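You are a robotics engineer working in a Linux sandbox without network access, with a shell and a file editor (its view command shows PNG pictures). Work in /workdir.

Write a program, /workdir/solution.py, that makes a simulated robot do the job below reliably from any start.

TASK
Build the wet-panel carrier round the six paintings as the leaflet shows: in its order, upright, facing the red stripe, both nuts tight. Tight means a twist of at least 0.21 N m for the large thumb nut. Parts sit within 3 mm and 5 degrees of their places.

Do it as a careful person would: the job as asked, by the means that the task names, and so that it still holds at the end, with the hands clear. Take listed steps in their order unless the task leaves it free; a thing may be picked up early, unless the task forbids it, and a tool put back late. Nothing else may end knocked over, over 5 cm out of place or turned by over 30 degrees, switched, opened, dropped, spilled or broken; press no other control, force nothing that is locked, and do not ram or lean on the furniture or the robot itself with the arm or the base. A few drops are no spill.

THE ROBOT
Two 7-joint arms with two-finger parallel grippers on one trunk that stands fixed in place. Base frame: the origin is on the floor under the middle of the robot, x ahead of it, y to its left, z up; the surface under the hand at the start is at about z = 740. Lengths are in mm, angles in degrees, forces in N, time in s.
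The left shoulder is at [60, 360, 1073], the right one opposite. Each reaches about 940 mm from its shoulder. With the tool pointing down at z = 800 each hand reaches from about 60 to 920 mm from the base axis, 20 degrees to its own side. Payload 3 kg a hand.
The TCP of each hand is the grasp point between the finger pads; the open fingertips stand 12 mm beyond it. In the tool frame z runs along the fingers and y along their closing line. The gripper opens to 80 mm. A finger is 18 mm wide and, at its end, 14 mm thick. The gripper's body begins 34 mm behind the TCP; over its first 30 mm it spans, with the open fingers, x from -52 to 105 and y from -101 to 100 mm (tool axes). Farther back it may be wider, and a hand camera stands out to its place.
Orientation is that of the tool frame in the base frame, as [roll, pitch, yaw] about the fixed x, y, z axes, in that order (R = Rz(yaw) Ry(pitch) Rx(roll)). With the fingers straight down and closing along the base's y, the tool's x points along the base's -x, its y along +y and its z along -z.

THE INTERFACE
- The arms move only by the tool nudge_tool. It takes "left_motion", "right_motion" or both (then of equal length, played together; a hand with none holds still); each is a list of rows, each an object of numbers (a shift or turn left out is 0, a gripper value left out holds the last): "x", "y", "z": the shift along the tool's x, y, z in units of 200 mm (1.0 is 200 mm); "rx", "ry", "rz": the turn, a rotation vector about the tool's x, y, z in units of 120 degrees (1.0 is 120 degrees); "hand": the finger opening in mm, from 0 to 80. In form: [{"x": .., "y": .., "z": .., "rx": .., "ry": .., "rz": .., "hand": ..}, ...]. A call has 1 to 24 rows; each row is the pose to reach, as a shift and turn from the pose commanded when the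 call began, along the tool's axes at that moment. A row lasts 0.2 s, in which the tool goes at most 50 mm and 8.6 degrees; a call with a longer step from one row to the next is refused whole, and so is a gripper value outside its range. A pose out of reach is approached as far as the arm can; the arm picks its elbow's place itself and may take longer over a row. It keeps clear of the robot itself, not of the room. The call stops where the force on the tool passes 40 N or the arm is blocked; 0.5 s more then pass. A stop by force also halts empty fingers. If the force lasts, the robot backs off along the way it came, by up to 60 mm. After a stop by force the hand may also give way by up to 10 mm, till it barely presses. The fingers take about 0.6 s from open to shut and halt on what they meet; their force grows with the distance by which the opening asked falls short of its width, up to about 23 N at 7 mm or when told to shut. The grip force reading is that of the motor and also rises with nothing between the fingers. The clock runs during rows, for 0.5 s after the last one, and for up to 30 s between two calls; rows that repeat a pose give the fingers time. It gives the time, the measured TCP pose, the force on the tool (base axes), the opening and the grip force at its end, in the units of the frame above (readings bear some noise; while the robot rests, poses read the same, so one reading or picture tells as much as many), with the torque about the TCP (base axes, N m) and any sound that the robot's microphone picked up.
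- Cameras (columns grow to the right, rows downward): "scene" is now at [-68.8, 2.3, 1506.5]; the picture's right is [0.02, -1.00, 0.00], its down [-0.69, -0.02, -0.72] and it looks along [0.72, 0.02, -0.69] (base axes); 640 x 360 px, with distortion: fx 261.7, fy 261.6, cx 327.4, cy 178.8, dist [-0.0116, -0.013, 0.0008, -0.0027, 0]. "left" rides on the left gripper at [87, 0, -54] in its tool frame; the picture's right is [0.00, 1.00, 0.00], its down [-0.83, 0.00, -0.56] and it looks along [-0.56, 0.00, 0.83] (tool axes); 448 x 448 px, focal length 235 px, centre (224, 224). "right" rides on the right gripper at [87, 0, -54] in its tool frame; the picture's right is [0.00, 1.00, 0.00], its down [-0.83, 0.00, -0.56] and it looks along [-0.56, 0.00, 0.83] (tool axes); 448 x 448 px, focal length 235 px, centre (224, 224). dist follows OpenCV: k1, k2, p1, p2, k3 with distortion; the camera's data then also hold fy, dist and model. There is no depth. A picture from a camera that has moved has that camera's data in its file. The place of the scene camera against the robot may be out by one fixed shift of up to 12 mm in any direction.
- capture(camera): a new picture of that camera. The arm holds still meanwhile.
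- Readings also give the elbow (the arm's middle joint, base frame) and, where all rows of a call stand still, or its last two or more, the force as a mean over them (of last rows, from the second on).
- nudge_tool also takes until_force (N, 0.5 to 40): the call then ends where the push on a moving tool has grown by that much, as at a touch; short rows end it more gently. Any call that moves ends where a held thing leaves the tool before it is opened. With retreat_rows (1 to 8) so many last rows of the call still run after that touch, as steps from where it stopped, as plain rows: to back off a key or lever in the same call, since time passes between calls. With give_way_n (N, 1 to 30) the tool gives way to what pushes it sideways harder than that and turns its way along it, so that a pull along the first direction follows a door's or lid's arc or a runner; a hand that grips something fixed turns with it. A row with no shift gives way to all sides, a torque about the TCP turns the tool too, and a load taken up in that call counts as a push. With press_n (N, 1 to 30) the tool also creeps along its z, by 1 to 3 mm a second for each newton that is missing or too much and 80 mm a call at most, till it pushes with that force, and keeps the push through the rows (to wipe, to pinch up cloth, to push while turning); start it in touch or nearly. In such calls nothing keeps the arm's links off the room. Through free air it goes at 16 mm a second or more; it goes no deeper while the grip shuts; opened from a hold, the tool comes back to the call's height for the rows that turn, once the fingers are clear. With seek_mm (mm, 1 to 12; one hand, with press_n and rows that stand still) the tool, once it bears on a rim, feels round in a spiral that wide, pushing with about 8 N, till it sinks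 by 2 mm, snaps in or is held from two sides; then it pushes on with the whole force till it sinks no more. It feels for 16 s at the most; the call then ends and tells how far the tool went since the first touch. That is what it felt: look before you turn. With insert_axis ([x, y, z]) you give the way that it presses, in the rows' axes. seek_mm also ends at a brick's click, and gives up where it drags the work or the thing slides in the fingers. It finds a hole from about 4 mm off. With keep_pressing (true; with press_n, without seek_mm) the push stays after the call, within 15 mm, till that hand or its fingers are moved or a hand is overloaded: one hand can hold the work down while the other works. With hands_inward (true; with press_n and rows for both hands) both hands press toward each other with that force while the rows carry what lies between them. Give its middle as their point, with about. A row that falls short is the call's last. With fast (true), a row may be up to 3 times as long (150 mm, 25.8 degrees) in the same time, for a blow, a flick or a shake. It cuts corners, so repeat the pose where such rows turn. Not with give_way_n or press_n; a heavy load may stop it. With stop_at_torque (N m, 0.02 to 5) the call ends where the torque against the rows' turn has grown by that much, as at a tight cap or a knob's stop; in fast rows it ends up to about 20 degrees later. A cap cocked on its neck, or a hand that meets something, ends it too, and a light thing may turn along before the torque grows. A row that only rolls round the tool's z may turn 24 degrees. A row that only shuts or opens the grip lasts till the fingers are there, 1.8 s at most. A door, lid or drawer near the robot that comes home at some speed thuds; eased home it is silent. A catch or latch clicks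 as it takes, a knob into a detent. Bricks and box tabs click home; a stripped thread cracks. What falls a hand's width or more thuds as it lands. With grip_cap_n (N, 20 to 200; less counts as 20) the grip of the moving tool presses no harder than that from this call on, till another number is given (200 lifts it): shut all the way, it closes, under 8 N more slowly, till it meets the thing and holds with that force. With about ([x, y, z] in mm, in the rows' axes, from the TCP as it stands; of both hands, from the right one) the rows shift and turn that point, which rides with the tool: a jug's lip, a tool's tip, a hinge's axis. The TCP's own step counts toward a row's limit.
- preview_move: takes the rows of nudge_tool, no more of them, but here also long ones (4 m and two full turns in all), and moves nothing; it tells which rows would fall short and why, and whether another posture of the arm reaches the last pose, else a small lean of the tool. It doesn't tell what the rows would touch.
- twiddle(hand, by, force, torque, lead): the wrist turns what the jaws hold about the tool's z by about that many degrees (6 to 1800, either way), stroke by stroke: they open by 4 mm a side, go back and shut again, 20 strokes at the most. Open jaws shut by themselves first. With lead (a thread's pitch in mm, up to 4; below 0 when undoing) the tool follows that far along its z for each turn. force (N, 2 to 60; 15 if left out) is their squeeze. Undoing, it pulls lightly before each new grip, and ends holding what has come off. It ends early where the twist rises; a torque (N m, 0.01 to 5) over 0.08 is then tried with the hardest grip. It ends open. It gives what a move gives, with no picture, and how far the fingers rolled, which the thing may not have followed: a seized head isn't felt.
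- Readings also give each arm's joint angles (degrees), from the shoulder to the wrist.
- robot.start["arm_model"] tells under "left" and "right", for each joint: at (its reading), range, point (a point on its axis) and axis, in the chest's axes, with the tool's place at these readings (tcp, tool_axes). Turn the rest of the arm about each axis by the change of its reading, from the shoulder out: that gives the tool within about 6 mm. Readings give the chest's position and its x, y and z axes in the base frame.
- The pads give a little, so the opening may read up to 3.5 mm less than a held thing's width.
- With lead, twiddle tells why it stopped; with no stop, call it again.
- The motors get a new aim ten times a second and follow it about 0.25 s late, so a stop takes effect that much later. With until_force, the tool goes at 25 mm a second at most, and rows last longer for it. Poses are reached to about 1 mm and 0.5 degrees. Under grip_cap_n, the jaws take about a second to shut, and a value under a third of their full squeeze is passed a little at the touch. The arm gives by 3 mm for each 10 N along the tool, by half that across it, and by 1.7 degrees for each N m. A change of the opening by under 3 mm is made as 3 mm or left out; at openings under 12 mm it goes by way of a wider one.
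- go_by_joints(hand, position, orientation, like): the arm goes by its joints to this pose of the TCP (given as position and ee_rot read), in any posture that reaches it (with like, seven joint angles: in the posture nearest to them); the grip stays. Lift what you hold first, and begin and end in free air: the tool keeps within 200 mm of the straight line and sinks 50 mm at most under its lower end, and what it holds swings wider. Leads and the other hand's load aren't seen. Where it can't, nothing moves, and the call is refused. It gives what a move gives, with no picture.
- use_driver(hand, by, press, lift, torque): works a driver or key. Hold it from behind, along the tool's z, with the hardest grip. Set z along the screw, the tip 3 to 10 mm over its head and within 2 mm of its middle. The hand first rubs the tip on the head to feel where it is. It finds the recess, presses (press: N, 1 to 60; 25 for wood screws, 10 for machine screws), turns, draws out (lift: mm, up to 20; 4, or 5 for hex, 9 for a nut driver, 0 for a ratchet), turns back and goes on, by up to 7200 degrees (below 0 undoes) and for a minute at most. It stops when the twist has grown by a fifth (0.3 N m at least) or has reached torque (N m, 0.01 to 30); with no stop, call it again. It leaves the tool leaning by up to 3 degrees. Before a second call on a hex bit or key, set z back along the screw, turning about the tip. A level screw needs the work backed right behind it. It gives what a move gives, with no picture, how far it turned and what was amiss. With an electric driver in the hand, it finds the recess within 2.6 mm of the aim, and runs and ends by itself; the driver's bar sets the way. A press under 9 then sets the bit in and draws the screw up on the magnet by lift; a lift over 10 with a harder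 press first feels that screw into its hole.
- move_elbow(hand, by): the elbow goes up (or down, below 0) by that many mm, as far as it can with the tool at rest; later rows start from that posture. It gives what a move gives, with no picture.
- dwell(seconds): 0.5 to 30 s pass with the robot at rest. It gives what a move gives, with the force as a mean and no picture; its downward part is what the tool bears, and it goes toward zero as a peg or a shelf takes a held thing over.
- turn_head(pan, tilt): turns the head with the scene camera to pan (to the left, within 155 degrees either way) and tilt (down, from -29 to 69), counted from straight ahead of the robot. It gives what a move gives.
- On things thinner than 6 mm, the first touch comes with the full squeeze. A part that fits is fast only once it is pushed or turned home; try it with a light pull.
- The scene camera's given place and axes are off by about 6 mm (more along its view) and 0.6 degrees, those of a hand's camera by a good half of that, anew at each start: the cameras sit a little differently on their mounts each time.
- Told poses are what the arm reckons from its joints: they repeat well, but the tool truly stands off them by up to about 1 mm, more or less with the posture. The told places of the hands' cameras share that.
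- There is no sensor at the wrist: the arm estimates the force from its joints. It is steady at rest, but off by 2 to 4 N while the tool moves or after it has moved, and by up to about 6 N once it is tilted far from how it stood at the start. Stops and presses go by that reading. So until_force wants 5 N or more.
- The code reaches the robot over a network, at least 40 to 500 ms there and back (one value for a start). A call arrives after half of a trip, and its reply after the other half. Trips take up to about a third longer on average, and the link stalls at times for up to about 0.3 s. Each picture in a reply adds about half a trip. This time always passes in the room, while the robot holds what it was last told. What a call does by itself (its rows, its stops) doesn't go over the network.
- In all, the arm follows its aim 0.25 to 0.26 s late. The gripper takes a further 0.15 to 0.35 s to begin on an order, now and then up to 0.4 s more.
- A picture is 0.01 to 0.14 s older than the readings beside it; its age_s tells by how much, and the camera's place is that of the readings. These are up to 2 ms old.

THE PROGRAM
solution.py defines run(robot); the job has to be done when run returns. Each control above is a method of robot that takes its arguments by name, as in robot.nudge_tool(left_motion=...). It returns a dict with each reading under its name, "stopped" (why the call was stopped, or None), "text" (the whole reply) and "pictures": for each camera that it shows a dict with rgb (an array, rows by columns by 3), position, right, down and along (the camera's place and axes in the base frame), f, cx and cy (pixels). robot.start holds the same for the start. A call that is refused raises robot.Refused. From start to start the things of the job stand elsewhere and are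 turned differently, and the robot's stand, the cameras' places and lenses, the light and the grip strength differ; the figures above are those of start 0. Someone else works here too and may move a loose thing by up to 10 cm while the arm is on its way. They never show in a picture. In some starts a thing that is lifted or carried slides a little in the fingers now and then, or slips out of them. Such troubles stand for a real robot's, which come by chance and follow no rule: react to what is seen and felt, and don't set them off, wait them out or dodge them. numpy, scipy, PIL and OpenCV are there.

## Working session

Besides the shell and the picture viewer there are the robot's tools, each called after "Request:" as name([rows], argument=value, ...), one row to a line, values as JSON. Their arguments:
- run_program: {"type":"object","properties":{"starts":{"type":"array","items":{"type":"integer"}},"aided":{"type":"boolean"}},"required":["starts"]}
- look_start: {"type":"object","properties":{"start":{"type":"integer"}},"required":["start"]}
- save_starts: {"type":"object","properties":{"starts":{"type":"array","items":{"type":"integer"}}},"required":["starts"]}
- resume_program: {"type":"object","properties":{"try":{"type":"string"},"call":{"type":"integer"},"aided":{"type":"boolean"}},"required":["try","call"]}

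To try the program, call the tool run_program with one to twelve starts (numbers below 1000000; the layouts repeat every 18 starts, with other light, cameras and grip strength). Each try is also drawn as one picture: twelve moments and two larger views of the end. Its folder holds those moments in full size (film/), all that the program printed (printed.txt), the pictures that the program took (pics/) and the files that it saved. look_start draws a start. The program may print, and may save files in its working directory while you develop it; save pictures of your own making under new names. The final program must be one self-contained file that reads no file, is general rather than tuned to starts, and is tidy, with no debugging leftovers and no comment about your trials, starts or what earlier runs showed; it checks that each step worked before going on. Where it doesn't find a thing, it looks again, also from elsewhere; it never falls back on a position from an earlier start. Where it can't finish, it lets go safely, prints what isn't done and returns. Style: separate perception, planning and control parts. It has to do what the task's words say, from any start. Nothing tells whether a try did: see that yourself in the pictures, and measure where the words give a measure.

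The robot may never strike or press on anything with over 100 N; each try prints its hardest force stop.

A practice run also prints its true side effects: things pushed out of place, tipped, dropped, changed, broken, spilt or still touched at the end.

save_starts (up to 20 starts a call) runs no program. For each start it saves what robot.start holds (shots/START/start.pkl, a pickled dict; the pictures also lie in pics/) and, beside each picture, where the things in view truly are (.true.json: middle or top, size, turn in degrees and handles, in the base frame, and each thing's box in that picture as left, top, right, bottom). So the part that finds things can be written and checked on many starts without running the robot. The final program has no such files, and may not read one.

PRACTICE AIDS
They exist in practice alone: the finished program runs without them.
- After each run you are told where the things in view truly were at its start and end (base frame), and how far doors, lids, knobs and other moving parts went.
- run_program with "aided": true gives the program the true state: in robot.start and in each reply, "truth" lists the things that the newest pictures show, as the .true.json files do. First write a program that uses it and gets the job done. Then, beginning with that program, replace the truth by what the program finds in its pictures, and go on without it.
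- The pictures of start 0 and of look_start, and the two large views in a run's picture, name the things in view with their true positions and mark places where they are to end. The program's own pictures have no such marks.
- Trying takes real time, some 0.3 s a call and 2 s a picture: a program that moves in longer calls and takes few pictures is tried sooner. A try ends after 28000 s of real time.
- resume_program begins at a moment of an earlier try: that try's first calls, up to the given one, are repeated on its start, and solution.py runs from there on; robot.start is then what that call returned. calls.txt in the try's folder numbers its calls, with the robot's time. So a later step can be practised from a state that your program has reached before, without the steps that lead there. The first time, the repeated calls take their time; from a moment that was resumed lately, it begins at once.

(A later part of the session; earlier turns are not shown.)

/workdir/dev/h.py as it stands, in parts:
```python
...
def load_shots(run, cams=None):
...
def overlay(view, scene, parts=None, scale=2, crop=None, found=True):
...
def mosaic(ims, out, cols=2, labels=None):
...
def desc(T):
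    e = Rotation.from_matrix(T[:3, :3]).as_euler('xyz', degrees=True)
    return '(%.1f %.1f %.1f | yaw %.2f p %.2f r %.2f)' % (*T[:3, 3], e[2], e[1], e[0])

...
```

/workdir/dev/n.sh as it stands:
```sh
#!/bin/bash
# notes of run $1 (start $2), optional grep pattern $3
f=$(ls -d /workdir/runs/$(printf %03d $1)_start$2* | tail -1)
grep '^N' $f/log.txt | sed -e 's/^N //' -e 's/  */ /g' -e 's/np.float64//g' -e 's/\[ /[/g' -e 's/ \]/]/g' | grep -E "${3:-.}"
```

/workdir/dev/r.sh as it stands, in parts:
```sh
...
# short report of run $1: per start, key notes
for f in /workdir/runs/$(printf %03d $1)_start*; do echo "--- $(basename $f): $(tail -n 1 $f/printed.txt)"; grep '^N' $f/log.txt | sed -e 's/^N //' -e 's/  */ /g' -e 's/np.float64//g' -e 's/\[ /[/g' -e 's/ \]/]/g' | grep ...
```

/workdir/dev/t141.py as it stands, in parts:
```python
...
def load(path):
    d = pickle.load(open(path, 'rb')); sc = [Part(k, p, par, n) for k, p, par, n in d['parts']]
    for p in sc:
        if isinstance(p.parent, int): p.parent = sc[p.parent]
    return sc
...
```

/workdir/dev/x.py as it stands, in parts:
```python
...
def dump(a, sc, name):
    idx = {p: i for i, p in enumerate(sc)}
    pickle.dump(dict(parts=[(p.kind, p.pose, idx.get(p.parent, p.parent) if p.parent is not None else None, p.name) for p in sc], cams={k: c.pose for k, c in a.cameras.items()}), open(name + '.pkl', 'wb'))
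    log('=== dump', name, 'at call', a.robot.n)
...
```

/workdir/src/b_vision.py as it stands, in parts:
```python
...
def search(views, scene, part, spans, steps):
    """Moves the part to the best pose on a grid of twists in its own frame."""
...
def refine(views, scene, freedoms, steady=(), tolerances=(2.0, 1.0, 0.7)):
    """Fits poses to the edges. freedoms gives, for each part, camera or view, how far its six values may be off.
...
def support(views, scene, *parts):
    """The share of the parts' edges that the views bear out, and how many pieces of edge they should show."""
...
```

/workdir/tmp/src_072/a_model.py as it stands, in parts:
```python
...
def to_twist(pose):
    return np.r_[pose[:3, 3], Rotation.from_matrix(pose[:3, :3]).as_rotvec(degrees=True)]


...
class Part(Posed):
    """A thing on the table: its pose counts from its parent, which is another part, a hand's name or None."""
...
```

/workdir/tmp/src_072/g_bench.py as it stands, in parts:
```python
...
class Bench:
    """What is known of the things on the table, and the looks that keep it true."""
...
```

```bash
cd /workdir; grep -E "^  #(15[6-9]|16[0-9]|17[0-3]) " runs/072_start233/log.txt | cut -c1-150; grep -n "fell short" runs/072_start233/log.txt | cut -c1-200;  sed -n 1,140p src/e_planning.py
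```

```text
  #157 capture left shot 29
  #158 nudge l 3  [584.6, 308.1, 918.4] [-179.9, -54.9, 73.7] F [-1.4, 0.5, -0.2] M [0.13, -0.5, -0.04] gap 3.4 q [ 23  16  -2 127 -64  64 -41] t 239.
  #159 go_by l 0 {'like': array([ -18.,   11.,    0.,  135., -110.,   35.,  -39.])} [579.2, 571.5, 917.8] [179.8, -55.1, 59.2] F [-0.4, -1.2, 1.1] M [
  #160 nudge l 3  [579.1, 570.7, 797.8] [179.8, -55.1, 58.8] F [-1.5, 0.5, 0.7] M [-0.12, -0.29, 0.1] gap 3.4 q [ -15   29   -1  129 -122   41  -22] t
  #162 capture left shot 30
  #163 nudge l 14 {'until_force': 6.0} [578.9, 570.7, 773.0] [179.9, -55.2, 58.8] F [-0.9, 0.5, 2.3] M [0.27, -0.42, 0.12] gap 3.4 q [ -15   33   -1  
  #164 nudge l 1  [578.9, 570.6, 773.1] [179.9, -55.2, 58.9] F [-1.4, 0.4, 2.0] M [0.23, -0.41, 0.12] gap 3.4 q [ -15   33   -1  128 -124   42  -20] t
  #165 nudge l 1 {'until_force': 6.0} [579.0, 570.6, 772.9] [179.9, -55.2, 58.9] F [-0.8, 0.5, 4.3] M [0.12, -0.32, 0.17] gap 3.4 q [ -15   33   -1  1
  #166 nudge l 1  [578.8, 570.6, 772.9] [179.9, -55.1, 58.8] F [-0.8, 0.1, 1.8] M [0.12, -0.33, 0.19] gap 13.4 q [ -15   33   -1  128 -124   42  -20] 
  #167 nudge l 9  [622.4, 642.1, 761.1] [-179.9, -19.8, 58.6] F [-1.6, -1.1, -0.6] M [0.09, -0.46, -0.04] gap 13.4 q [-39  41  10 112 -61  17 -97] t 2
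  #168 nudge l 1  [622.0, 642.5, 762.8] [-179.9, -20.0, 58.8] F [0.6, 0.2, 0.8] M [-0.04, -0.22, 0.07] gap 4.0 q [-39  41  10 112 -61  17 -96] t 254.4
  #169 nudge l 2  [622.0, 641.9, 778.0] [180.0, -20.0, 58.8] F [-0.3, -0.1, -3.2] M [-0.05, -0.43, 0.03] gap 4.0 q [-40  39  11 114 -59  18 -98] t 255
  #171 capture left shot 31
  #172 nudge l 5  [621.7, 642.4, 978.1] [180.0, -20.0, 58.7] F [0.0, 0.2, -1.1] M [0.04, -0.2, -0.05] gap 4.0 q [ -52   15   27  120  -32   34 -123] t
  #173 go_by l 0 {'like': array([  31.,   38.,    0.,   79.,  -22.,   57., -101.])} [731.4, 16.6, 977.2] [-179.9, -19.9, 36.7] F [0.0, 0.8, 0.2] M [-0


# =====================================================================================
# Planning: grips, places and the site to build on
# =====================================================================================

Grip = namedtuple("Grip", "cost end pose")
Choice = namedtuple("Choice", "cost hand part grip seat")
Chore = namedtuple("Chore", "part goal")
Stroke = namedtuple("Stroke", "hand grip side shift poses")

# For each kind: the opening to come with, the width between the pads, the opening to let go with, the
# lift that frees it, and the heights above its seat at which it goes in and at which it may be let go.
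Handling = namedtuple("Handling", "opening width release lift entry drop")
HANDLING = {
    "wall": Handling(44, 16, 30, 18, 14, 0),
    "guard": Handling(16, 4, 12, 22, 120, 35),
    "painting": Handling(24, 4, 12, 22, 120, 35),
    "bar": Handling(70, 48, 62, 12, 54, 0),
    "handle": Handling(34, 12.4, 26, 12, 42, 0),
    "nut": Handling(44, 27, 38, 12, 25, 7),
    "floor": Handling(36, 6, 30, 0, 0, 0),
}

# The leaflet's steps: the name of the part, and its places on the floor, each with the poses that fill it.
LEAFLET = [("wall", [[frame(side * WALL_X, 0, FLOOR_TOP, 90 + 90 * side)] for side in (-1, 1)]),
           ("guard", [[frame(0, y, FLOOR_TOP, turn) for turn in (0, 180)] for y in GROOVE_Y[[0, -1]]])]
LEAFLET += [(colour + " painting", [[frame(0, y, FLOOR_TOP)]])
            for colour, y in zip(("purple", "blue", "green", "yellow", "orange", "red"), GROOVE_Y[1:])]
LEAFLET += [("bar", [[frame(0, 0, BAR_SEAT, turn) for turn in (0, 180)]]),
            ("handle", [[frame(0, 0, HANDLE_SEAT, turn) for turn in (0, 180)]]),
            ("nut", [[frame(side * ROD_X, 0, NUT_SEAT, turn) for turn in range(0, 360, 45)] for side in (-1, 1)])]


def grip_list(ends, *ways):
    """Grips from each end of a part. A way is a cost, a shift along the part, a height and a lean."""
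    return sorted((Grip(cost, end, frame(yaw=end) @ tool_pose(shift, 0, height, 0, lean))
                   for end in ends for cost, shift, height, lean in ways), key=lambda grip: grip.cost)


GRIPS = {
    "wall": grip_list((90, -90), (0, -36, 88, 0), (1, -50, 88, 0), (2, 36, 88, 0), (3, -27, 107, 0), (4, -45, 100, 15)),
    "guard": grip_list((0, 180), (0, -7, 22, -20), (1.5, 76, 33, -55), (2, 78, 35, -48), (3, 79, 38, -38)),
    "painting": grip_list((0, 180), (0, 0, 80, 0), (1, -20, 80, 0)),
    "bar": grip_list((0, 180), (0, -30, 13.5, 0), (0.5, -52, 13.5, 0), (0.5, -5, 13.5, 0), (1.5, 25, 13.5, 0),
                     (2, 52, 13.5, 0), (2, -48, 15.5, 15), (3, 45, 16.5, -30)),
    "handle": grip_list((0, 180), (0, -15, 46, 0), (0.5, 0, 46, 0), (1, -22, 46, 0), (1.5, 22, 46, 0), (2, -22, 46, 15)),
    "nut": grip_list(range(0, 360, 15), (0, 0, 14, 0), (2, -1, 16, 14), (2, 1, 16, -14), (4, 2, 17, -28), (5, 0, 17.5, 0)),
    "floor": grip_list(range(0, 360, 30), (0, 0, 143, 0), (1, 0, 143, -18), (2, 0, 143, -35), (2, 0, 150, 0)),
}
# Half the angle of one turn of a nut, and how far behind a drawn rod the floor's point of turning lies.
SWING = 44.0
TRAIL = 245.0


def middle_grip(grip):
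    """The grip on a guard's middle that faces the same way as another grip."""
    return next(middle for middle in GRIPS["guard"] if middle.end == grip.end)


def empty_room(hand, parts, front=None):
    return Room(hand, parts, PARK, {name: 80.0 for name in HANDS}, front)


def strain(room, poses, opening, enough=12.0):
    """The cost of coming near the limits of reach and room at these poses; infinite beyond them."""
    reach = min(reach_left(room.hand, pose) for pose in poses)
    if reach < 4:
        return np.inf
    spare = min(room.spare(pose, opening, loaded=False) for pose in poses)
    return np.inf if spare < 2 else (max(24 - reach, 0) / 10) ** 2 + (max(enough - spare, 0) / 5) ** 2


def backed(tool):
    """The pose from which a hand looks before it takes a thing, and to which it draws back afterwards."""
    return raised(tool @ frame(z=-25), 35)


def taking_poses(pose, grip, kind):
    tool = pose @ grip.pose
    return [tool, tool @ frame(z=-25), raised(tool @ frame(z=-25), 17), raised(tool, HANDLING[kind].lift + 15)]


def seating_strain(room, kind, grip, floor, seat):
    """The cost of bringing a part to its seat with a grip. A nut's rod shows poorly from over the handle."""
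    handling = HANDLING[kind]
    if floor is None:
        return strain(room, taking_poses(seat, grip, kind), handling.release)
    tool = floor @ seat @ (middle_grip(grip) if kind == "guard" else grip).pose
    blind = max(120 - np.linalg.norm(apply(inverse(floor) @ tool, CAMERA_MOUNT[:3, 3])[:2]), 0) / 55 * (kind == "nut")
    return blind + strain(room, [raised(tool, height) for height in (handling.drop, handling.entry)], handling.release, 4.0)


def choose(parts, part, seats, floor=None, moved=None):
    """The best hand, grip and seat for a part. The seats count from the floor's pose, or else lie on the table.

    moved is a holder that goes along with the part.
    """
    best = Choice(np.inf, None, part, None, None)
    for hand in HANDS:
        room = empty_room(hand, [thing for thing in parts if not thing.rides_on(moved or part)])
        bias = np.linalg.norm(part.world()[:3, 3] - shoulder(hand)) / 2000
        for grip in GRIPS[part.kind]:
            if grip.cost + bias >= best.cost:
                break
            cost = grip.cost + bias + strain(room, taking_poses(part.world(), grip, part.kind), HANDLING[part.kind].opening)
            for seat in seats:
                total = cost + seating_strain(room, part.kind, grip, floor, seat) if cost < best.cost else np.inf
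                if total < best.cost:
                    best = Choice(total, hand, part, grip, seat)
    return best


def of_kind(parts, *kinds):
    return [part for part in parts if part.kind in kinds]


def floor_of(parts):
    return of_kind(parts, "floor")[0]


def open_steps(parts):
    """The leaflet's steps that are still to do: the parts that are left for each, and its empty places."""
    floor = floor_of(parts)
    for name, places in LEAFLET:
        named = [part for part in parts if part.name == name]
        empty = [seats for seats in places
                 if not any(part.parent is floor and np.linalg.norm((part.pose - seats[0])[:2, 3]) < 8 for part in named)]
        if empty:
            yield [part for part in named if part.parent is not floor], empty


def pairing(parts, left, places):
    """The cheapest way to share out the places of a step among the parts that are left for it."""
    floor = floor_of(parts).pose
    ways = [[choose(parts, part, seats, floor) for part, seats in zip(order, places)] for order in itertools.permutations(left)]
    return min(ways, key=lambda choices: sum(min(choice.cost, 1000) for choice in choices))


def next_choice(parts, left, places):
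```

```bash
cd /workdir; dev/n.sh 72 239 | grep -B9 -A3 "sticks" | cut -c1-150; dev/n.sh 71 229 | grep -B4 -A2 "has been moved" | cut -c1-170
```

```text
held guard k 0 [0.29 0.29] [0. -0. 0.] T d[0.5 0.3 -0.2] yaw -0.2 tilt 0
over guard [-0. -0.1 -0. -0.1 0. -0.4] 0.28 base [-0.1 0.4 -0.] T d[0.5 0.4 -0.2] yaw -0.0 tilt 0
level guard -0.1
held guard k 0 [0.27 0.27] [0. -0. 0.] T d[0.5 -0.4 -0.6] yaw -0.6 tilt 3
over guard [-0. -0.1 -0. -0. 0. -0.4] 0.28 base [-0.1 0.4 0.] T d[0.5 -0.3 -0.6] yaw -0.4 tilt 3
held guard k 0 [0.28 0.28] [0.1 0. -0.] T d[2.8 0.3 0.4] yaw -0.8 tilt 15
over guard [0. 0. -0. 0. -0. -0.] 0.31 base [0.2 -0.2 -0.] T d[2.9 0.2 0.4] yaw -0.8 tilt 15
dipped guard True [0. 0.6 0.]
slid guard 88 38.1
!!!! trouble the guard sticks in its grooves ['assemble', 'seat_panel', 'slide_down']
held guard k 0 [0.09 0.09] [0. 0. -0.] T d[0.4 3.9 1.] yaw -0.4 tilt 29
fallen guard True views 12 None [610. -301. 742.] tilt 90 [(122, 0.96), (122, 0.96)] [array([-0.08, -0.02, -0.04, 0.02])] T d[0.9 -0.4 -0.] yaw 0.5 ti
survey [] ['floor', (0.78)] ['rack', (0.8)] ['rack', (0.73)] ['handle', (0.87)] ['bar', (0.69)] ['stand', (0.96)] ['stand', (0.9)] ['nut', (0.85)] ['n
confirm orange painting 0.5 T d[-0.9 0.8 0.] yaw -0.2 tilt 0
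== choice red painting left 0.4 (0, 0) call 467
sight red painting base [0.6 0.2 0.3] own [-0.1 0.2 0. -0. -0. 0.] [0.73 33.34] T d[-0.3 0. -0.] yaw -0.5 tilt 0
loose bar 0.2
!!!! trouble the bar has been moved ['assemble', 'take', 'close_on', 'check_loose']
survey [] ['floor', (0.7)] ['rack', (0.85)] ['rack', (0.8)] ['handle', (0.73)] ['bar', (0.82)] ['stand', (0.81)] ['stand', (0.82)] ['nut', (0.79)] ['nut', (0.8)]
 [('floor', 695, 55, 101), ('rack', 590, -185, -100), ('rack', 640, 303, -68), ('handle', 423, 291, -60), ('bar', 431, -268, 89), ('stand', 575, -395, 73), ('stand', 569,
== choice red painting left 0.4 (0, 0) call 525
sight red painting base [-0.4 0.2 0.1] own [0.1 0.2 0. 0.1 -0. 0.1] [0.75 41.67] T d[-0.7 -0.1 -0.] yaw -0.6 tilt 0
loose bar 0.2
!!!! trouble the bar has been moved ['assemble', 'take', 'close_on', 'check_loose']
survey [] ['floor', (0.7)] ['rack', (0.85)] ['rack', (0.79)] ['handle', (0.73)] ['bar', (0.83)] ['stand', (0.8)] ['stand', (0.83)] ['nut', (0.79)] ['nut', (0.75)]
 [('floor', 695, 55, 101), ('rack', 590, -185, -100), ('rack', 640, 303, -68), ('handle', 423, 291, -60), ('bar', 431, -267, 89), ('stand', 575, -395, 73), ('stand', 569,
```

```bash
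cd /workdir/dev; cat > hs.py <<'E'
from h import *
def helds(run, start):
    run=sorted(glob.glob(f'/workdir/runs/{run:03d}_start{start}*'))[-1]
    H=pickle.load(open(run+'/helds.pkl','rb')); V,cams=load_shots(run)
    def state(j):
        i,kind,g,ps,cp=H[j]
        sc=[Part(k,p,par,n) for k,p,par,n in ps]
        for p in sc:
            if isinstance(p.parent,int): p.parent=sc[p.parent]
        for k,p in cp.items(): cams[k].pose=p
        return V[i],sc,g
    return H,state
E
cat > t161.py <<'E'
from hs import *
H,state=helds(72,239)
J=[j for j,h in enumerate(H) if h[1]=='guard']
ims=[]
for j in J[:16]:
    v,sc,g=state(j); p=[p for p in sc if p.held][0]
    s=support([v],sc,p); print(j,np.round(s,2),[t['tilt'] for t in v.truth if 'guard' in t['name']])
    if s[0]<0.33 and len(ims)<4: ims.append(overlay(v,sc,[p],scale=2,crop=(140,100,310,448)))
mosaic(ims,'/workdir/tmp/m1.png',4)
E
python t161.py
```

```text
16 [ 0.94 22.18] [0, 0]
17 [ 0.92 22.18] [0, 0]
18 [0.65 9.69] [0, 0]
19 [ 0.26 11.87] [0, 0]
20 [ 0.24 17.  ] [0, 3]
21 [ 0.26 14.23] [0, 15]
22 [ 0.08 13.84] [0, 29]
23 [ 0.94 22.08] [0, 180]
24 [ 0.82 15.29] [0, 180]
25 [ 0.92 22.11] [0, 177]
26 [ 0.85 17.92] [0, 180]
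27 [ 0.93 43.92] [0, 180]
28 [ 0.98 43.92] [0, 180]
29 [ 0.97 16.97] [0, 180]
30 [ 0.63 15.28] [0, 180]
31 [ 0.65 18.97] [4, 180]
```

View /workdir/tmp/m1.png

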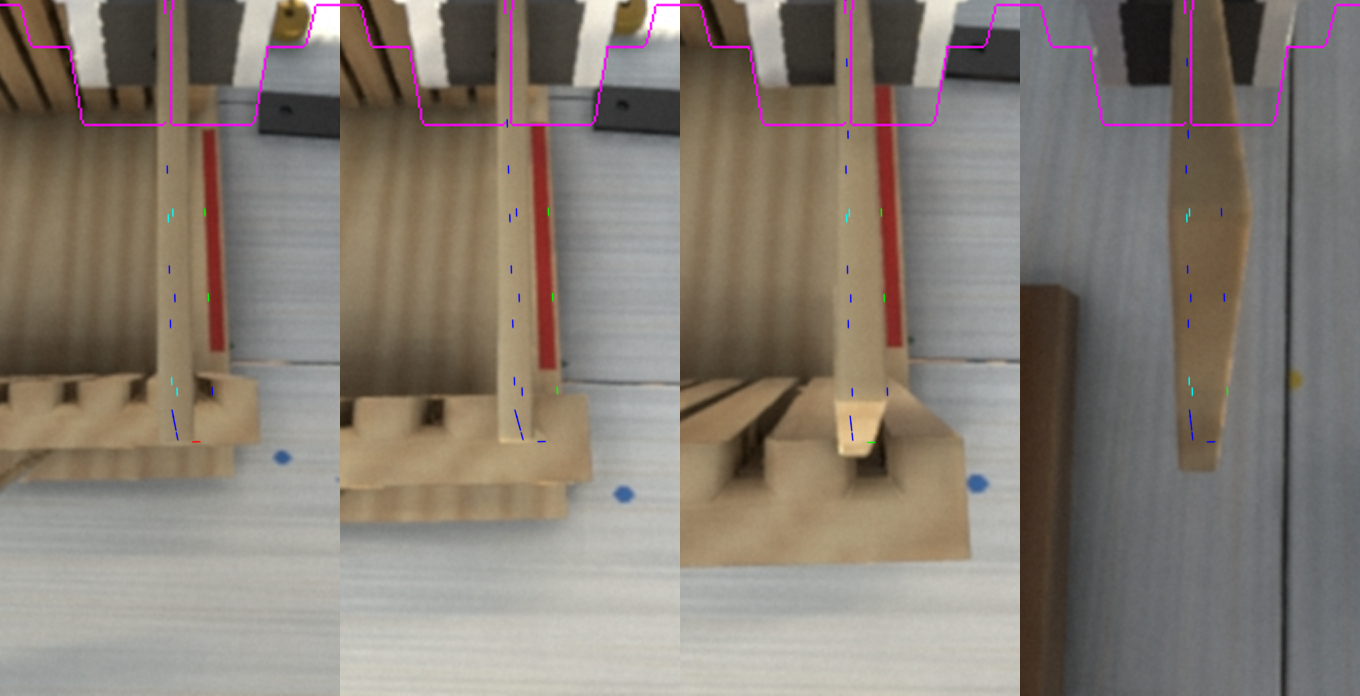

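```bash
cd /workdir/dev; cat > t162.py <<'E'
from hs import *
H,state=helds(72,239)
for j in list(range(16,23))+list(range(28,32)):
    v,sc,g=state(j); p=[p for p in sc if p.held][0]
    print(j,'g',desc(g),'p',desc(p.pose),v.gaps[p.parent], to_twist(v.camera.pose))
v,sc,g=state(18); p=[p for p in sc if p.held][0]
a=overlay(v,sc,[p],scale=2,crop=(140,100,310,448)); p.pose=g; b=overlay(v,sc,[p],scale=2,crop=(140,100,310,448))
mosaic([a,b],'/workdir/tmp/m1.png',4)
E
python t162.py; ./n.sh 72 239 | grep -A6 "choice guard" | head -8 | cut -c1-150
```

```text
16 g (16.6 0.0 81.2 | yaw 180.00 p 55.00 r 180.00) p (16.8 0.9 81.1 | yaw -179.71 p 54.88 r -179.41) 3.2 [ 2.4   0.38 10.53  0.18 -0.48  0.46]
17 g (16.6 0.0 81.2 | yaw 180.00 p 55.00 r 180.00) p (16.6 1.1 81.2 | yaw -179.49 p 54.96 r -179.23) 3.2 [ 2.4   0.38 10.53  0.18 -0.48  0.46]
18 g (-14.1 0.0 18.3 | yaw 180.00 p 20.00 r 180.00) p (-13.7 0.2 18.4 | yaw -179.31 p 20.00 r 179.98) 4.0 [ 2.4   0.38 10.53  0.18 -0.48  0.46]
19 g (-13.7 0.0 18.4 | yaw 180.00 p 20.00 r 180.00) p (-13.7 -0.1 18.4 | yaw 179.39 p 19.99 r 179.99) 4.0 [ 2.4   0.38 10.53  0.18 -0.48  0.46]
20 g (-13.7 -0.1 18.4 | yaw 179.63 p 19.99 r 179.96) p (-13.7 -0.2 18.3 | yaw 179.03 p 19.98 r 179.95) 4.0 [ 2.4   0.38 10.53  0.18 -0.48  0.46]
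21 g (-13.7 -0.1 18.4 | yaw 179.63 p 19.99 r 179.96) p (-13.6 0.0 18.4 | yaw 179.67 p 20.00 r 179.96) 4.0 [ 2.4   0.38 10.53  0.18 -0.48  0.46]
22 g (-13.7 -0.1 18.4 | yaw 179.63 p 19.99 r 179.96) p (-13.7 -0.1 18.4 | yaw 179.73 p 20.00 r 179.97) 4.0 [ 2.4   0.38 10.53  0.18 -0.48  0.46]
28 g (26.2 0.0 81.4 | yaw -0.00 p -48.00 r 180.00) p (26.4 0.5 81.3 | yaw 0.15 p -47.87 r 179.74) 3.2 [-1.9   1.65 -0.73 -0.42 -0.07  0.08]
29 g (-14.1 0.0 18.3 | yaw -0.00 p -20.00 r 180.00) p (-14.2 0.5 18.3 | yaw 0.04 p -19.97 r 179.82) 4.0 [-1.9   1.65 -0.73 -0.42 -0.07  0.08]
30 g (-14.1 0.0 18.3 | yaw -0.00 p -20.00 r 180.00) p (-14.1 0.5 18.3 | yaw 0.27 p -20.00 r 179.62) 4.0 [-1.9   1.65 -0.73 -0.42 -0.07  0.08]
31 g (-14.3 0.2 18.7 | yaw 0.25 p -20.00 r 179.66) p (-14.3 0.3 18.7 | yaw 0.36 p -20.00 r 179.77) 4.0 [-1.9   1.65 -0.73 -0.42 -0.07  0.08]
== choice guard right 3.4 (0, 1.5) call 210
perch [629.9 -313.9] -85.8
sight guard base [-0.2 0.7 -0.] own [0.3 0. 0. 0.9 0. -0.1] [0.8 27.74] T d[-0.2 0.6 0.] yaw -0.1 tilt 0
loose bar 0.43
hold guard k 0 [0.94 0.94] [0. -0. 0.1] T d[-0.8 0.3 -0.1] yaw -0.2 tilt 0
hold guard k 0 [0.92 0.92] [0. 0. 0.] T d[-0.8 1.1 -0.2] yaw 0.2 tilt 0
loose bar 0.34
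--
```

View /workdir/tmp/m1.png

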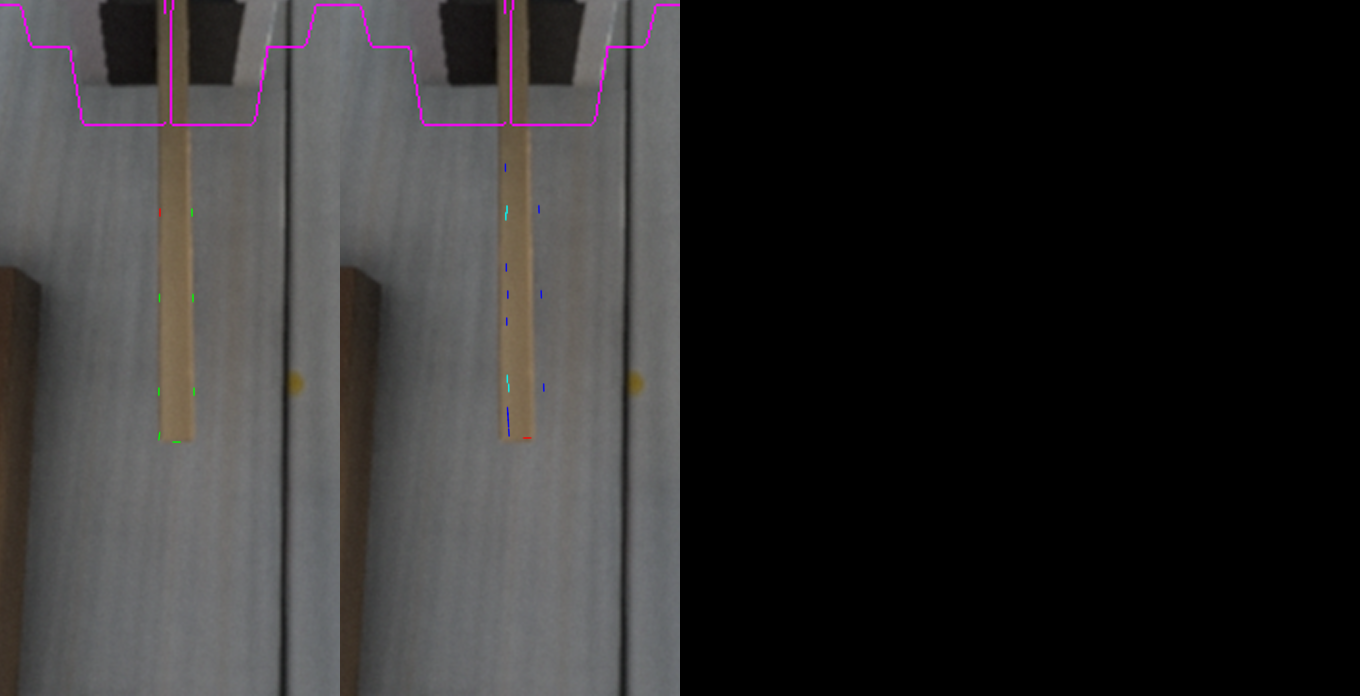

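```bash
cd /workdir/dev; grep -n "VIEW_SLACK *=" ../src/*.py; cat > t163.py <<'E'
from hs import *
from multiprocessing import Pool
def one(a):
    H,state=helds(*a); out=[]
    for j,h in enumerate(H):
        if h[1] not in ('guard','painting','wall'): continue
        v,sc,g=state(j); p=[p for p in sc if p.held][0]; res=[]
        for spans in ((0,)*6,(0,1.2,0,0,0,0)):
            p.pose=g
            if any(spans): search([v],sc,p,spans,(1,.3,1,1,1,1))
            s0=p.pose
            refine([v],sc,{p:Bench.HELD[p.kind]},tolerances=(2.5,1.5,1.0))
            res+=[support([v],sc,p)[0],s0[1,3]-g[1,3]]
        out.append((a[1],j,h[1],p.parent,*res))
    return out
A=[(int(d.split('/')[-1][:3]),int(d.split('start')[1])) for d in sorted(glob.glob('/workdir/runs/07[12]_*')) if os.path.exists(d+'/helds.pkl')]
with Pool(8) as P: R=sum(P.map(one,A),[])
pickle.dump(R,open('/workdir/tmp/lat.pkl','wb'))
for kind in ('guard','painting','wall'):
    r=[x for x in R if x[2]==kind]; print(kind,len(r),'mean',np.mean([x[4] for x in r]).round(2),np.mean([x[6] for x in r]).round(2))
    print('  ',[(x[0],x[1],x[3][0],round(x[4],2),round(x[6],2),round(x[7],1)) for x in r if x[6]-x[4]>0.1][:30])
E
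nproc; time python t163.py | sed 's/np.float64//g'
```

```text
../src/c_finding.py:123:VIEW_SLACK = (0.5, 0.5, 0.5, 0.06, 0.06, 0.06)
2
Still running in the background as job /tmp/bash_jobs.1000/d0b179127309 (pid 21974).
```

```bash
cd /workdir; sed -n 140,420p src/e_planning.py
```

```text
def next_choice(parts, left, places):
    return min(pairing(parts, left, places), key=lambda choice: choice.cost)


def turning_choice(parts, side):
    """The cost, the hand and the yaw on the floor about which it can turn a nut to and fro."""
    floor, answers = floor_of(parts).pose, []
    for hand, yaw in itertools.product(HANDS, (0, 180)):
        poses = [floor @ tool_pose(side * ROD_X, 0, NUT_SEAT + 20, yaw + turn) for turn in (-SWING, 0, SWING)]
        answers.append((strain(empty_room(hand, of_kind(parts, "leaflet")), poses, 38)
                        - min(reach_left(hand, pose) for pose in poses) / 2000, hand, yaw))
    return min(answers)


def rehearse(parts):
    """Puts the walls and panels among these parts in their places. Returns the cost, and the hand's boxes at the grips."""
    total, boxes = sum(turning_choice(parts, side)[0] for side in (-1, 1)), []
    while total < np.inf:
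        left, places = next(open_steps(parts), ([], []))
        if not left or left[0].kind in SMALL:
            break
        choice = next_choice(parts, left, places)
        total += choice.cost
        if choice.hand:
            taking = choice.part.world() @ choice.grip.pose
            boxes += [(taking, PALM_BOXES), (taking, finger_boxes(HANDLING[choice.part.kind].opening))]
            choice.part.parent, choice.part.pose = floor_of(parts), choice.seat
    return total, boxes


def loose(parts):
    """The small parts that lie on the table."""
    return [part for part in of_kind(parts, *SMALL) if part.parent is None]


def footprints(parts, base, poses):
    """The boxes of a thing on the table and of all that it bears, at each of the poses."""
    return [(pose @ inverse(base.pose) @ part.world(), part.shape.hull) for pose in poses for part in parts if part.rides_on(base)]


def lies_in(area, part, pose):
    """Whether a part keeps to the area, save for a rim so narrow that it would stand firm at a table's edge."""
    corners = apply(pose, box_corners(np.array(part.shape.bounds)) * 0.8)[:, :2]
    return bool((corners >= area[0]).all() and (corners <= area[1]).all())


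def perch(parts, area, choice):
    """A free place, away from the table's edge, to stand a guard while the fingers go from its corner to its middle; or None."""
    guard, room = choice.part, empty_room(choice.hand, [part for part in parts if part is not choice.part])
    start, corner, middle = guard.world(), choice.grip.pose, middle_grip(choice.grip).pose
    grid = itertools.product(np.arange(area[0][0], area[1][0], 15), np.arange(area[0][1], area[1][1], 30), range(-90, 91, 15))
    spots = sorted((np.hypot(x - start[0, 3], y - start[1, 3]) / 200 + abs(turn) / 60, x, y, turn) for x, y, turn in grid)
    best = (np.inf, None)
    for cost, x, y, turn in spots:
        spot = frame(x, y, TABLE, yaw_of(start) + turn)
        if cost > best[0]:
            break
        if lies_in(area, guard, spot) and Solids([(spot, guard.shape.hull)]).gap_to(room.things) > 20:
            poses = [spot @ corner, blend(choice.hand, spot @ corner, spot @ middle, 0.5), spot @ middle]
            cost += strain(room, poses + [raised(pose, 40) for pose in poses[::2]], HANDLING["guard"].opening, 20.0)
            cost += max(90 - min(x - area[0][0], y - area[0][1], area[1][1] - y), 0) / 40
            best = min(best, (cost, spot), key=lambda answer: answer[0])
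    return best[1]


def rack_goal(parts, rack):
    """Where a rack has to be drawn to, across its paintings' faces, for all of them to be in reach; None if they are."""
    def reach(pose):
        return min((max(min(reach_left(hand, tool) for tool in taking_poses(pose @ part.pose, grip, "painting"))
                        for hand in HANDS for grip in GRIPS["painting"])
                    for part in of_kind(parts, "painting") if part.parent is rack), default=np.inf)

    poses = [rack.pose @ frame(y=shift) for shift in sorted(range(-150, 151, 5), key=abs)]
    return None if reach(rack.pose) > 8 else next((pose for pose in poses if reach(pose) > 24), None)


def rods_of(floor):
    return apply(floor, [(-ROD_X, 0, 0), (ROD_X, 0, 0)])


def site_miss(floor, site):
    return np.linalg.norm(rods_of(floor) - rods_of(site), axis=1)


def drawn(floor, side, shift):
    """The floor's poses while one of its rods is drawn by a shift; it follows like a trailer."""
    rod, tail = apply(floor, [(side * ROD_X, 0, 0), (side * (ROD_X - TRAIL), 0, 0)])
    count, poses = int(np.linalg.norm(shift) / 12) + 1, []
    for _ in range(count):
        rod = rod + shift / count
        ahead = unit(rod - tail)
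        tail = rod - TRAIL * ahead
        poses.append(frame(*(rod - ROD_X * ahead), np.degrees(np.arctan2(side * ahead[1], side * ahead[0]))))
    return poses


def next_stroke(parts, floor, site):
    """The pull at a rod that takes the floor from this pose nearest to its site; None if no rod can be held."""
    options = []
    for side, miss in zip((-1, 1), rods_of(site) - rods_of(floor)):
        shift = miss * min(1, 55 / max(abs(miss @ floor[:3, 1]), 1), 130 / max(np.linalg.norm(miss), 1))
        poses = drawn(floor, side, shift)
        options.append((np.linalg.norm(site_miss(poses[-1], site)), side, shift, poses))
    others = [part for part in parts if not part.rides_on(floor_of(parts))]
    for left, side, shift, poses in sorted(options, key=lambda option: option[0]):
        if left > np.linalg.norm(site_miss(floor, site)) - 3:
            break
        best = (np.inf, None, None)
        for hand in HANDS:
            room = empty_room(hand, others)
            for grip in GRIPS["floor"]:
                tool = floor @ frame(side * ROD_X) @ grip.pose
                cost = grip.cost + np.linalg.norm(tool[:3, 3] - shoulder(hand)) / 2000 + abs(wrap(grip.end - 90 - 90 * side)) / 400
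                if cost < best[0]:
                    cost += strain(room, [tool, backed(tool), frame(*shift) @ tool], HANDLING["floor"].opening)
                    best = min(best, (cost, hand, frame(side * ROD_X) @ grip.pose), key=lambda answer: answer[0])
        if best[1]:
            return Stroke(best[1], best[2], side, shift, poses)
    return None


def floor_way(parts, site, fixed):
    """The number of strokes and the floor's poses on its way to a site, clear of the fixed solids; None if there is none."""
    floor = floor_of(parts)
    poses, wanted = [floor.pose], min(Solids(footprints(parts, floor, [floor.pose])).gap_to(fixed) - 2, 12)
    for count in range(9):
        if site_miss(poses[-1], site).max() < 7:
            return count, poses[1:] + [site] * (count > 0)
        stroke = next_stroke(parts, poses[-1], site)
        if stroke is None or Solids(footprints(parts, floor, stroke.poses)).gap_to(fixed) < wanted:
            break
        poses += stroke.poses
    return None


def likely_sites(parts, area, fixed):
    """Poses of the floor at which both hands reach all over it, with a rough cost; the cheapest first."""
    floor, small = floor_of(parts), [Solids.of_parts([part]) for part in loose(parts)]
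    sites = [(0.0, floor.pose)]
    for dx, dy, turn in itertools.product(range(-220, 101, 20), range(-200, 201, 25), (0, -12, 12, -25, 25, -40, 40)):
        site = frame(dx, dy) @ floor.pose @ frame(yaw=turn)
        reach = min(max(reach_left(hand, site @ tool_pose(0, y, 230, yaw)) for yaw in (0, 180)) for hand in HANDS for y in (-45, 45))
        if reach > 4 and lies_in(area, floor, site) and site_miss(floor.pose, site).max() > 15:
            solids = Solids(footprints(parts, floor, [site]))
            if solids.gap_to(fixed) > 14:
                sites.append((2 + site_miss(floor.pose, site).sum() / 80 + 3 * (max(24 - reach, 0) / 10) ** 2
                              + sum(3 * (solids.gap_to(part) < 12) for part in small), site))
    return sorted(sites, key=lambda entry: entry[0])


def later_cost(built, part):
    """The cost of taking a small part to the place that falls to it, once the parts that come before it are in theirs."""
    there = list(built)
    for left, places in open_steps(built):
        if part in left:
            return next(choice.cost for choice in pairing(there, left, places) if choice.part is part)
        for thing, seats in zip(left, places):
            there[there.index(thing)] = Part(thing.kind, seats[0], floor_of(built))


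def free_spot(now, built, index, area, keep_out):
    """A pose on the table to which a small part can be put now, and from where it can be taken later."""
    part, twin = now[index], built[index]
    others = Solids.of_parts([thing for thing in now if thing is not part])
    grid = itertools.product(np.arange(area[0][0], area[1][0], 14), np.arange(area[0][1], area[1][1], 25))
    spots = [frame(x, y, TABLE, yaw) for x, y in grid for yaw in ([0] if part.kind == "nut" else (90, 60, 120, 0))]
    best, tried = (np.inf, None), []
    for spot in sorted(spots, key=lambda spot: np.linalg.norm(spot[:3, 3] - part.pose[:3, 3])):
        solids = Solids([(spot, part.shape.hull)])
        gap = min(solids.gap_to(keep_out), solids.gap_to(others)) if lies_in(area, part, spot) else 0
        if gap < 16:
            continue
        twin.pose = spot
        cost = later_cost(built, twin) + max(30 - gap, 0) / 10
        if cost < best[0]:
            cost += choose(now, part, [spot, spot @ frame(yaw=180)]).cost - first_cost(now, part)
        best = min(best, (cost, spot), key=lambda answer: answer[0])
        tried.append(cost)
        if best[0] < 1.2 + len(tried) / 25:
            break
    twin.pose = part.pose
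    return best[1]


def first_cost(parts, part):
    """The cost of taking a part from where it is."""
    return choose(parts, part, [part.world()]).cost


def clearing(parts, area, goals, sweep):
    """What it costs to build with the floor and the racks at their goals, and the small parts to put aside first."""
    now, swept = copy.deepcopy(parts), Solids(sweep)
    in_way = [part for part in loose(now) if Solids.of_parts([part]).gap_to(swept) < 10]
    for absent in (in_way, loose(now)):
        built = copy.deepcopy(now)
        for part, goal in goals:
            built[parts.index(part)].pose = goal
        cost, boxes = rehearse([twin for part, twin in zip(now, built) if part not in absent])
        if cost < np.inf:
            break
    else:
        return np.inf, []
    hands, chores = Solids(boxes), []
    keep_out = Solids(sweep + boxes + footprints(built, floor_of(built), [floor_of(built).pose]))
    for _ in range(6):
        costs = {index: later_cost(built, built[index]) for index, part in enumerate(now) if part in loose(now)}
        troubled = [index for index in costs if costs[index] > 6 or now[index] in in_way
                    or Solids.of_parts([now[index]]).gap_to(hands) < 2]
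        if not troubled:
            return cost + sum(costs.values()) + 3 * len(chores), chores
        movable = (index for index in troubled if first_cost(now, now[index]) < np.inf)
        index, spot = next(((index, spot) for index in movable for spot in [free_spot(now, built, index, area, keep_out)]
                            if spot is not None), (None, None))
        if spot is None:
            break
        now[index].pose = built[index].pose = spot
        in_way = [part for part in in_way if part is not now[index]]
        chores.append(Chore(parts[index], spot))
    return np.inf, []


def feasible(parts):
    """Whether all the open steps can be done with things as they stand."""
    built = copy.deepcopy(parts)
    return rehearse(built)[0] < np.inf and all(later_cost(built, part) < np.inf for part in loose(built))


def preparation(parts, area):
    """The chores that bring everything within reach: small parts aside, the floor to its site, the racks nearer.

    None if no way is found.
    """
    floor = floor_of(parts)
    pulls = [Chore(rack, goal) for rack in of_kind(parts, "rack") for goal in [rack_goal(parts, rack)] if goal is not None]
    rack_sweep = [box for rack, goal in pulls for box in footprints(parts, rack, [rack.pose, goal])]
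    fixed = Solids(rack_sweep + [(part.world(), part.shape.hull) for part in parts
                                 if not part.rides_on(floor) and part.kind not in SMALL])
    best, rehearsed = (np.inf, None), 0
    for rough, site in likely_sites(parts, area, fixed):
        if rough > best[0] or rehearsed >= (8 if best[1] else 40):
            break
        found = floor_way(parts, site, fixed)
        if found is None:
            continue
        count, poses = found
        drags = [Chore(floor, site)] * (count > 0) + pulls
        cost, chores = clearing(parts, area, drags, rack_sweep + footprints(parts, floor, poses))
        DEBUG.append(("site", rough, site, count, cost, len(chores)))  #dbg
        best = min(best, (cost + 1.5 * count, chores + drags if cost < np.inf else None), key=lambda answer: answer[0])
        rehearsed += 1
    return best[1]


# =====================================================================================
# Planning: setting up a part that has fallen
# =====================================================================================

# A pinch is a grip and the stance in which it lets a part be set down. It helps if that is, or is well on the way to, upright.
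Pinch = namedtuple("Pinch", "cost helps stance pose")
Carry = namedtuple("Carry", "hand grip width spot")
Push = namedtuple("Push", "hand gap poses")
# A cost, how far from a slab's side and from its top the fingers take it, and their lean.
CORNER_WAYS = ((0, 14, 14, 45), (0.3, 14, 14, 30), (0.3, 14, 14, 60), (0.6, 15, 25, 72), (0.6, 30, 15, 10),
               (2, 1, 4, 50), (2, 0, 7, 66))
# The points by which small parts are rolled over. A cost and the fingers' leans before and after; a cost and a place on the pads.
ROLL_POINTS = {"nut": [(0, 0, 9)], "handle": [(-50, 0, 23), (50, 0, 23)], "bar": []}
ROLLS = ((0, 30, -58), (0.4, 30, -50), (0.8, -50, 30), (4, 0, 0))
PAD_PLACES = ((0, 0, 0), (0.3, 0, 5), (0.6, 0, 9), (1.2, 5.5, 10), (1.2, -5.5, 10))
# The tilt up to which a part is taken in the usual way, how much wider than a part the fingers come to pinch it, and
# how far from the table's edge a slab's middle has to stay.
ASKEW, PINCH_PLAY, EDGE_MARGIN = 12.0, 13.0, 22.0


def corner_pinches(kind):
    """Pinches on a slab's faces near a corner, which stand it upright or on its side."""
    (middle, width, _, height), pinches = SLABS[kind], []
    for turn in {"guard": (0, 180), "painting": (0,), "wall": (0, 90, -90)}[kind]:
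        stance, sideways = frame(pitch=turn) @ inverse(middle), turn % 180 > 0
        wide, high = (height, width) if sideways else (width, height)
        for end, camera, (cost, along, down, lean) in itertools.product((0, 180), (0, 180), CORNER_WAYS):
            tool = frame(yaw=end) @ tool_pose(wide - along, 0, max(high - down, 0), 0, -lean) @ frame(yaw=camera)
```

```bash
cd /workdir; sed -n '/^class Solids/,$p' src/d_geometry.py; cat /tmp/bash_jobs.1000/d0b179127309/stdout
```

```text
class Solids:
    """Boxes placed in the room."""

    def __init__(self, placed):
        placed = list(placed) or [(frame(z=-1000), np.zeros((1, 2, 3)))]
        self.middle = np.concatenate([apply(pose, boxes.mean(1)) for pose, boxes in placed])
        self.half = np.concatenate([(boxes[:, 1] - boxes[:, 0]) / 2 for _, boxes in placed])
        self.axes = np.concatenate([np.tile(pose[:3, :3].T, (len(boxes), 1, 1)) for pose, boxes in placed])

    @classmethod
    def of_parts(cls, parts, tools=None):
        return cls((part.world(tools), part.shape.hull) for part in parts)

    def lowest(self):
        return (self.middle[:, 2] - (np.abs(self.axes[:, :, 2]) * self.half).sum(1)).min()

    def gap_to(self, other):
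        return self.gaps_to(other).min()

    def gaps_to(self, other, enough=60.0):
        """The gap to each box of other solids, never taken too large and no larger than enough; below 0 they overlap."""
        offset, gaps = other.middle[None] - self.middle[:, None], np.full(len(other.middle), enough)
        radii = np.linalg.norm(self.half, axis=1)[:, None] + np.linalg.norm(other.half, axis=1)
        i, j = np.nonzero(np.linalg.norm(offset, axis=2) < radii + enough)
        if not len(i):
            return gaps
        mine, theirs = self.axes[i], other.axes[j]
        crossed = np.cross(mine[:, :, None], theirs[:, None]).reshape(-1, 9, 3)
        size = np.linalg.norm(crossed, axis=2, keepdims=True)
        tests = np.concatenate([mine, theirs, crossed / np.maximum(size, 1e-3)], axis=1)
        spans = [(np.abs(tests @ axes.transpose(0, 2, 1)) * half[:, None]).sum(2)
                 for axes, half in ((mine, self.half[i]), (theirs, other.half[j]))]
        apart = np.abs((tests * offset[i, j][:, None]).sum(2)) - spans[0] - spans[1]
        apart[:, 6:][size[..., 0] < 1e-3] = -1e3
        np.minimum.at(gaps, j, apart.max(1))
        return gaps


def arm_boxes(hand, pose):
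    """The wrist and the forearm, roughly."""
    wrist = forearm(hand, pose)[0]
    line = wrist - shoulder(hand)
    length = np.clip(np.linalg.norm(line), 200, 718)
    ahead = (length ** 2 + 327 ** 2 - 393 ** 2) / (2 * length)
    rise = np.arctan2(line[2], np.hypot(*line[:2])) - np.arctan2(np.sqrt(327 ** 2 - ahead ** 2), length - ahead)
    link = frame(*wrist, np.degrees(np.arctan2(line[1], line[0])), -np.degrees(rise))
    return [(pose, np.array([[(-50, -50, -290), (50, 50, -215)]], float)),
            (link, np.array([[(-393, -70, -55), (55, 70, 55)]], float))]


def other(hand):
    return HANDS[1 - HANDS.index(hand)]


class Room:
    """What one hand, and what it holds, has to keep clear of."""

    def __init__(self, hand, parts, tools, gaps, front=None):
        """The table is taken to be endless, unless the x of its front edge is given."""
        self.hand, self.gap = hand, gaps[hand]
        self.load = [part for part in parts if part.holder == hand]
        self.things = Solids.of_parts([part for part in parts if part.holder is None])
        self.table = front and Solids([(frame(), np.array([[(front, -2000, 0), (2000, 2000, TABLE)], TRUNK]))])
        second, pose = other(hand), tools[other(hand)]
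        self.neighbour = Solids([(pose, finger_boxes(gaps[second])), (pose, PALM_BOXES)] + arm_boxes(second, pose)
                                + [(part.world(tools), part.shape.hull) for part in parts if part.holder == second])

    def spare(self, pose, gap=None, loaded=True):
        """The room left at a pose from the things, from the other arm less a margin, and from the well-known table."""
        placed = [(pose, finger_boxes(self.gap if gap is None else gap)), (pose, PALM_BOXES)]
        placed += [(part.world({self.hand: pose}), part.shape.hull) for part in self.load if loaded]
        solids = Solids(placed + arm_boxes(self.hand, pose))
        height = solids.lowest() - TABLE
        table = min(10 * height, height + 10)
        if self.table and table < 60:
            table = max(table, solids.gap_to(self.table))
        return min(solids.gap_to(self.things), solids.gap_to(self.neighbour) - 10, table)

    def clear(self, poses, wanted):
        return all(self.spare(pose) >= wanted for pose in poses)

    def routes(self, start, goal, linkage, angles):
        """Ways to a goal over the top of things, the lowest first: a rise, a swing and a descent.

        Each is given as the two poses aloft and the joint angles to swing to, or None for a straight swing.
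        """
        near = min(self.spare(start) - 2, self.spare(goal) - 2, 15.0)
        for margin, by_joints in ((35.0, True), (25.0, False), (12.0, True), (5.0, False)):
            for height in np.arange(min(start[2, 3], goal[2, 3]), 1200, 40):
                first, last = self._aloft(start, height), self._aloft(goal, height)
                posture = linkage.easy_posture(self.hand, last) if by_joints else None
                if by_joints:
                    shares = np.linspace(0, 1, int(np.abs(posture - angles).max() / 4) + 3)
                    leaving = angles + linkage.easy_posture(self.hand, first) - linkage.easy_posture(self.hand, start)
                    swing = [linkage.forward(leaving + share * (posture - leaving))[0] for share in shares]
                else:
                    swing = way(self.hand, [first, last], 25.0, 10.0)
                ends = way(self.hand, [start, first], 15.0, 10.0) + way(self.hand, [goal, last], 15.0, 10.0)
                if self.clear(swing, margin) and self.clear(ends, min(near, margin)):
                    yield first, last, posture
                    break

    def _aloft(self, pose, height):
        """The pose raised to a height and, if need be, drawn in toward the shoulder."""
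        pose = raised(pose, max(height - pose[2, 3], 0))
        line = forearm(self.hand, pose)[0] - shoulder(self.hand)
        return frame(*(-unit(line * [1, 1, 0]) * 1.2 * max(np.linalg.norm(line) - 712, 0))) @ pose


def look_pose(target, distance, heading, elevation):
    """The tool pose from which its camera looks at a point, with that heading and from that angle above."""
    pose = tool_pose(0, 0, 0, heading, 55.8 - elevation)
    eye = pose @ CAMERA_MOUNT
    pose[:3, 3] = np.asarray(target) - distance * eye[:3, 2] - eye[:3, 3]
    return pose


def viewpoints(room, target, heading):
    """Tool poses from which the hand can look at a point with about that heading, the best first."""
    choices = itertools.product((0, -18, 18, -36, 36), enumerate((240, 290, 340)), enumerate((52, 65, 40, 78)))
    for off, (_, distance), (_, elevation) in sorted(choices, key=lambda c: abs(c[0]) / 20 + c[1][0] + c[2][0]):
        pose = look_pose(target, distance, heading + off, elevation)
        if reach_left(room.hand, pose) > 15 and pose[0, 3] > 280 and room.spare(pose, 80) > 45:
            yield pose
../src/c_finding.py:123:VIEW_SLACK = (0.5, 0.5, 0.5, 0.06, 0.06, 0.06)
2
```

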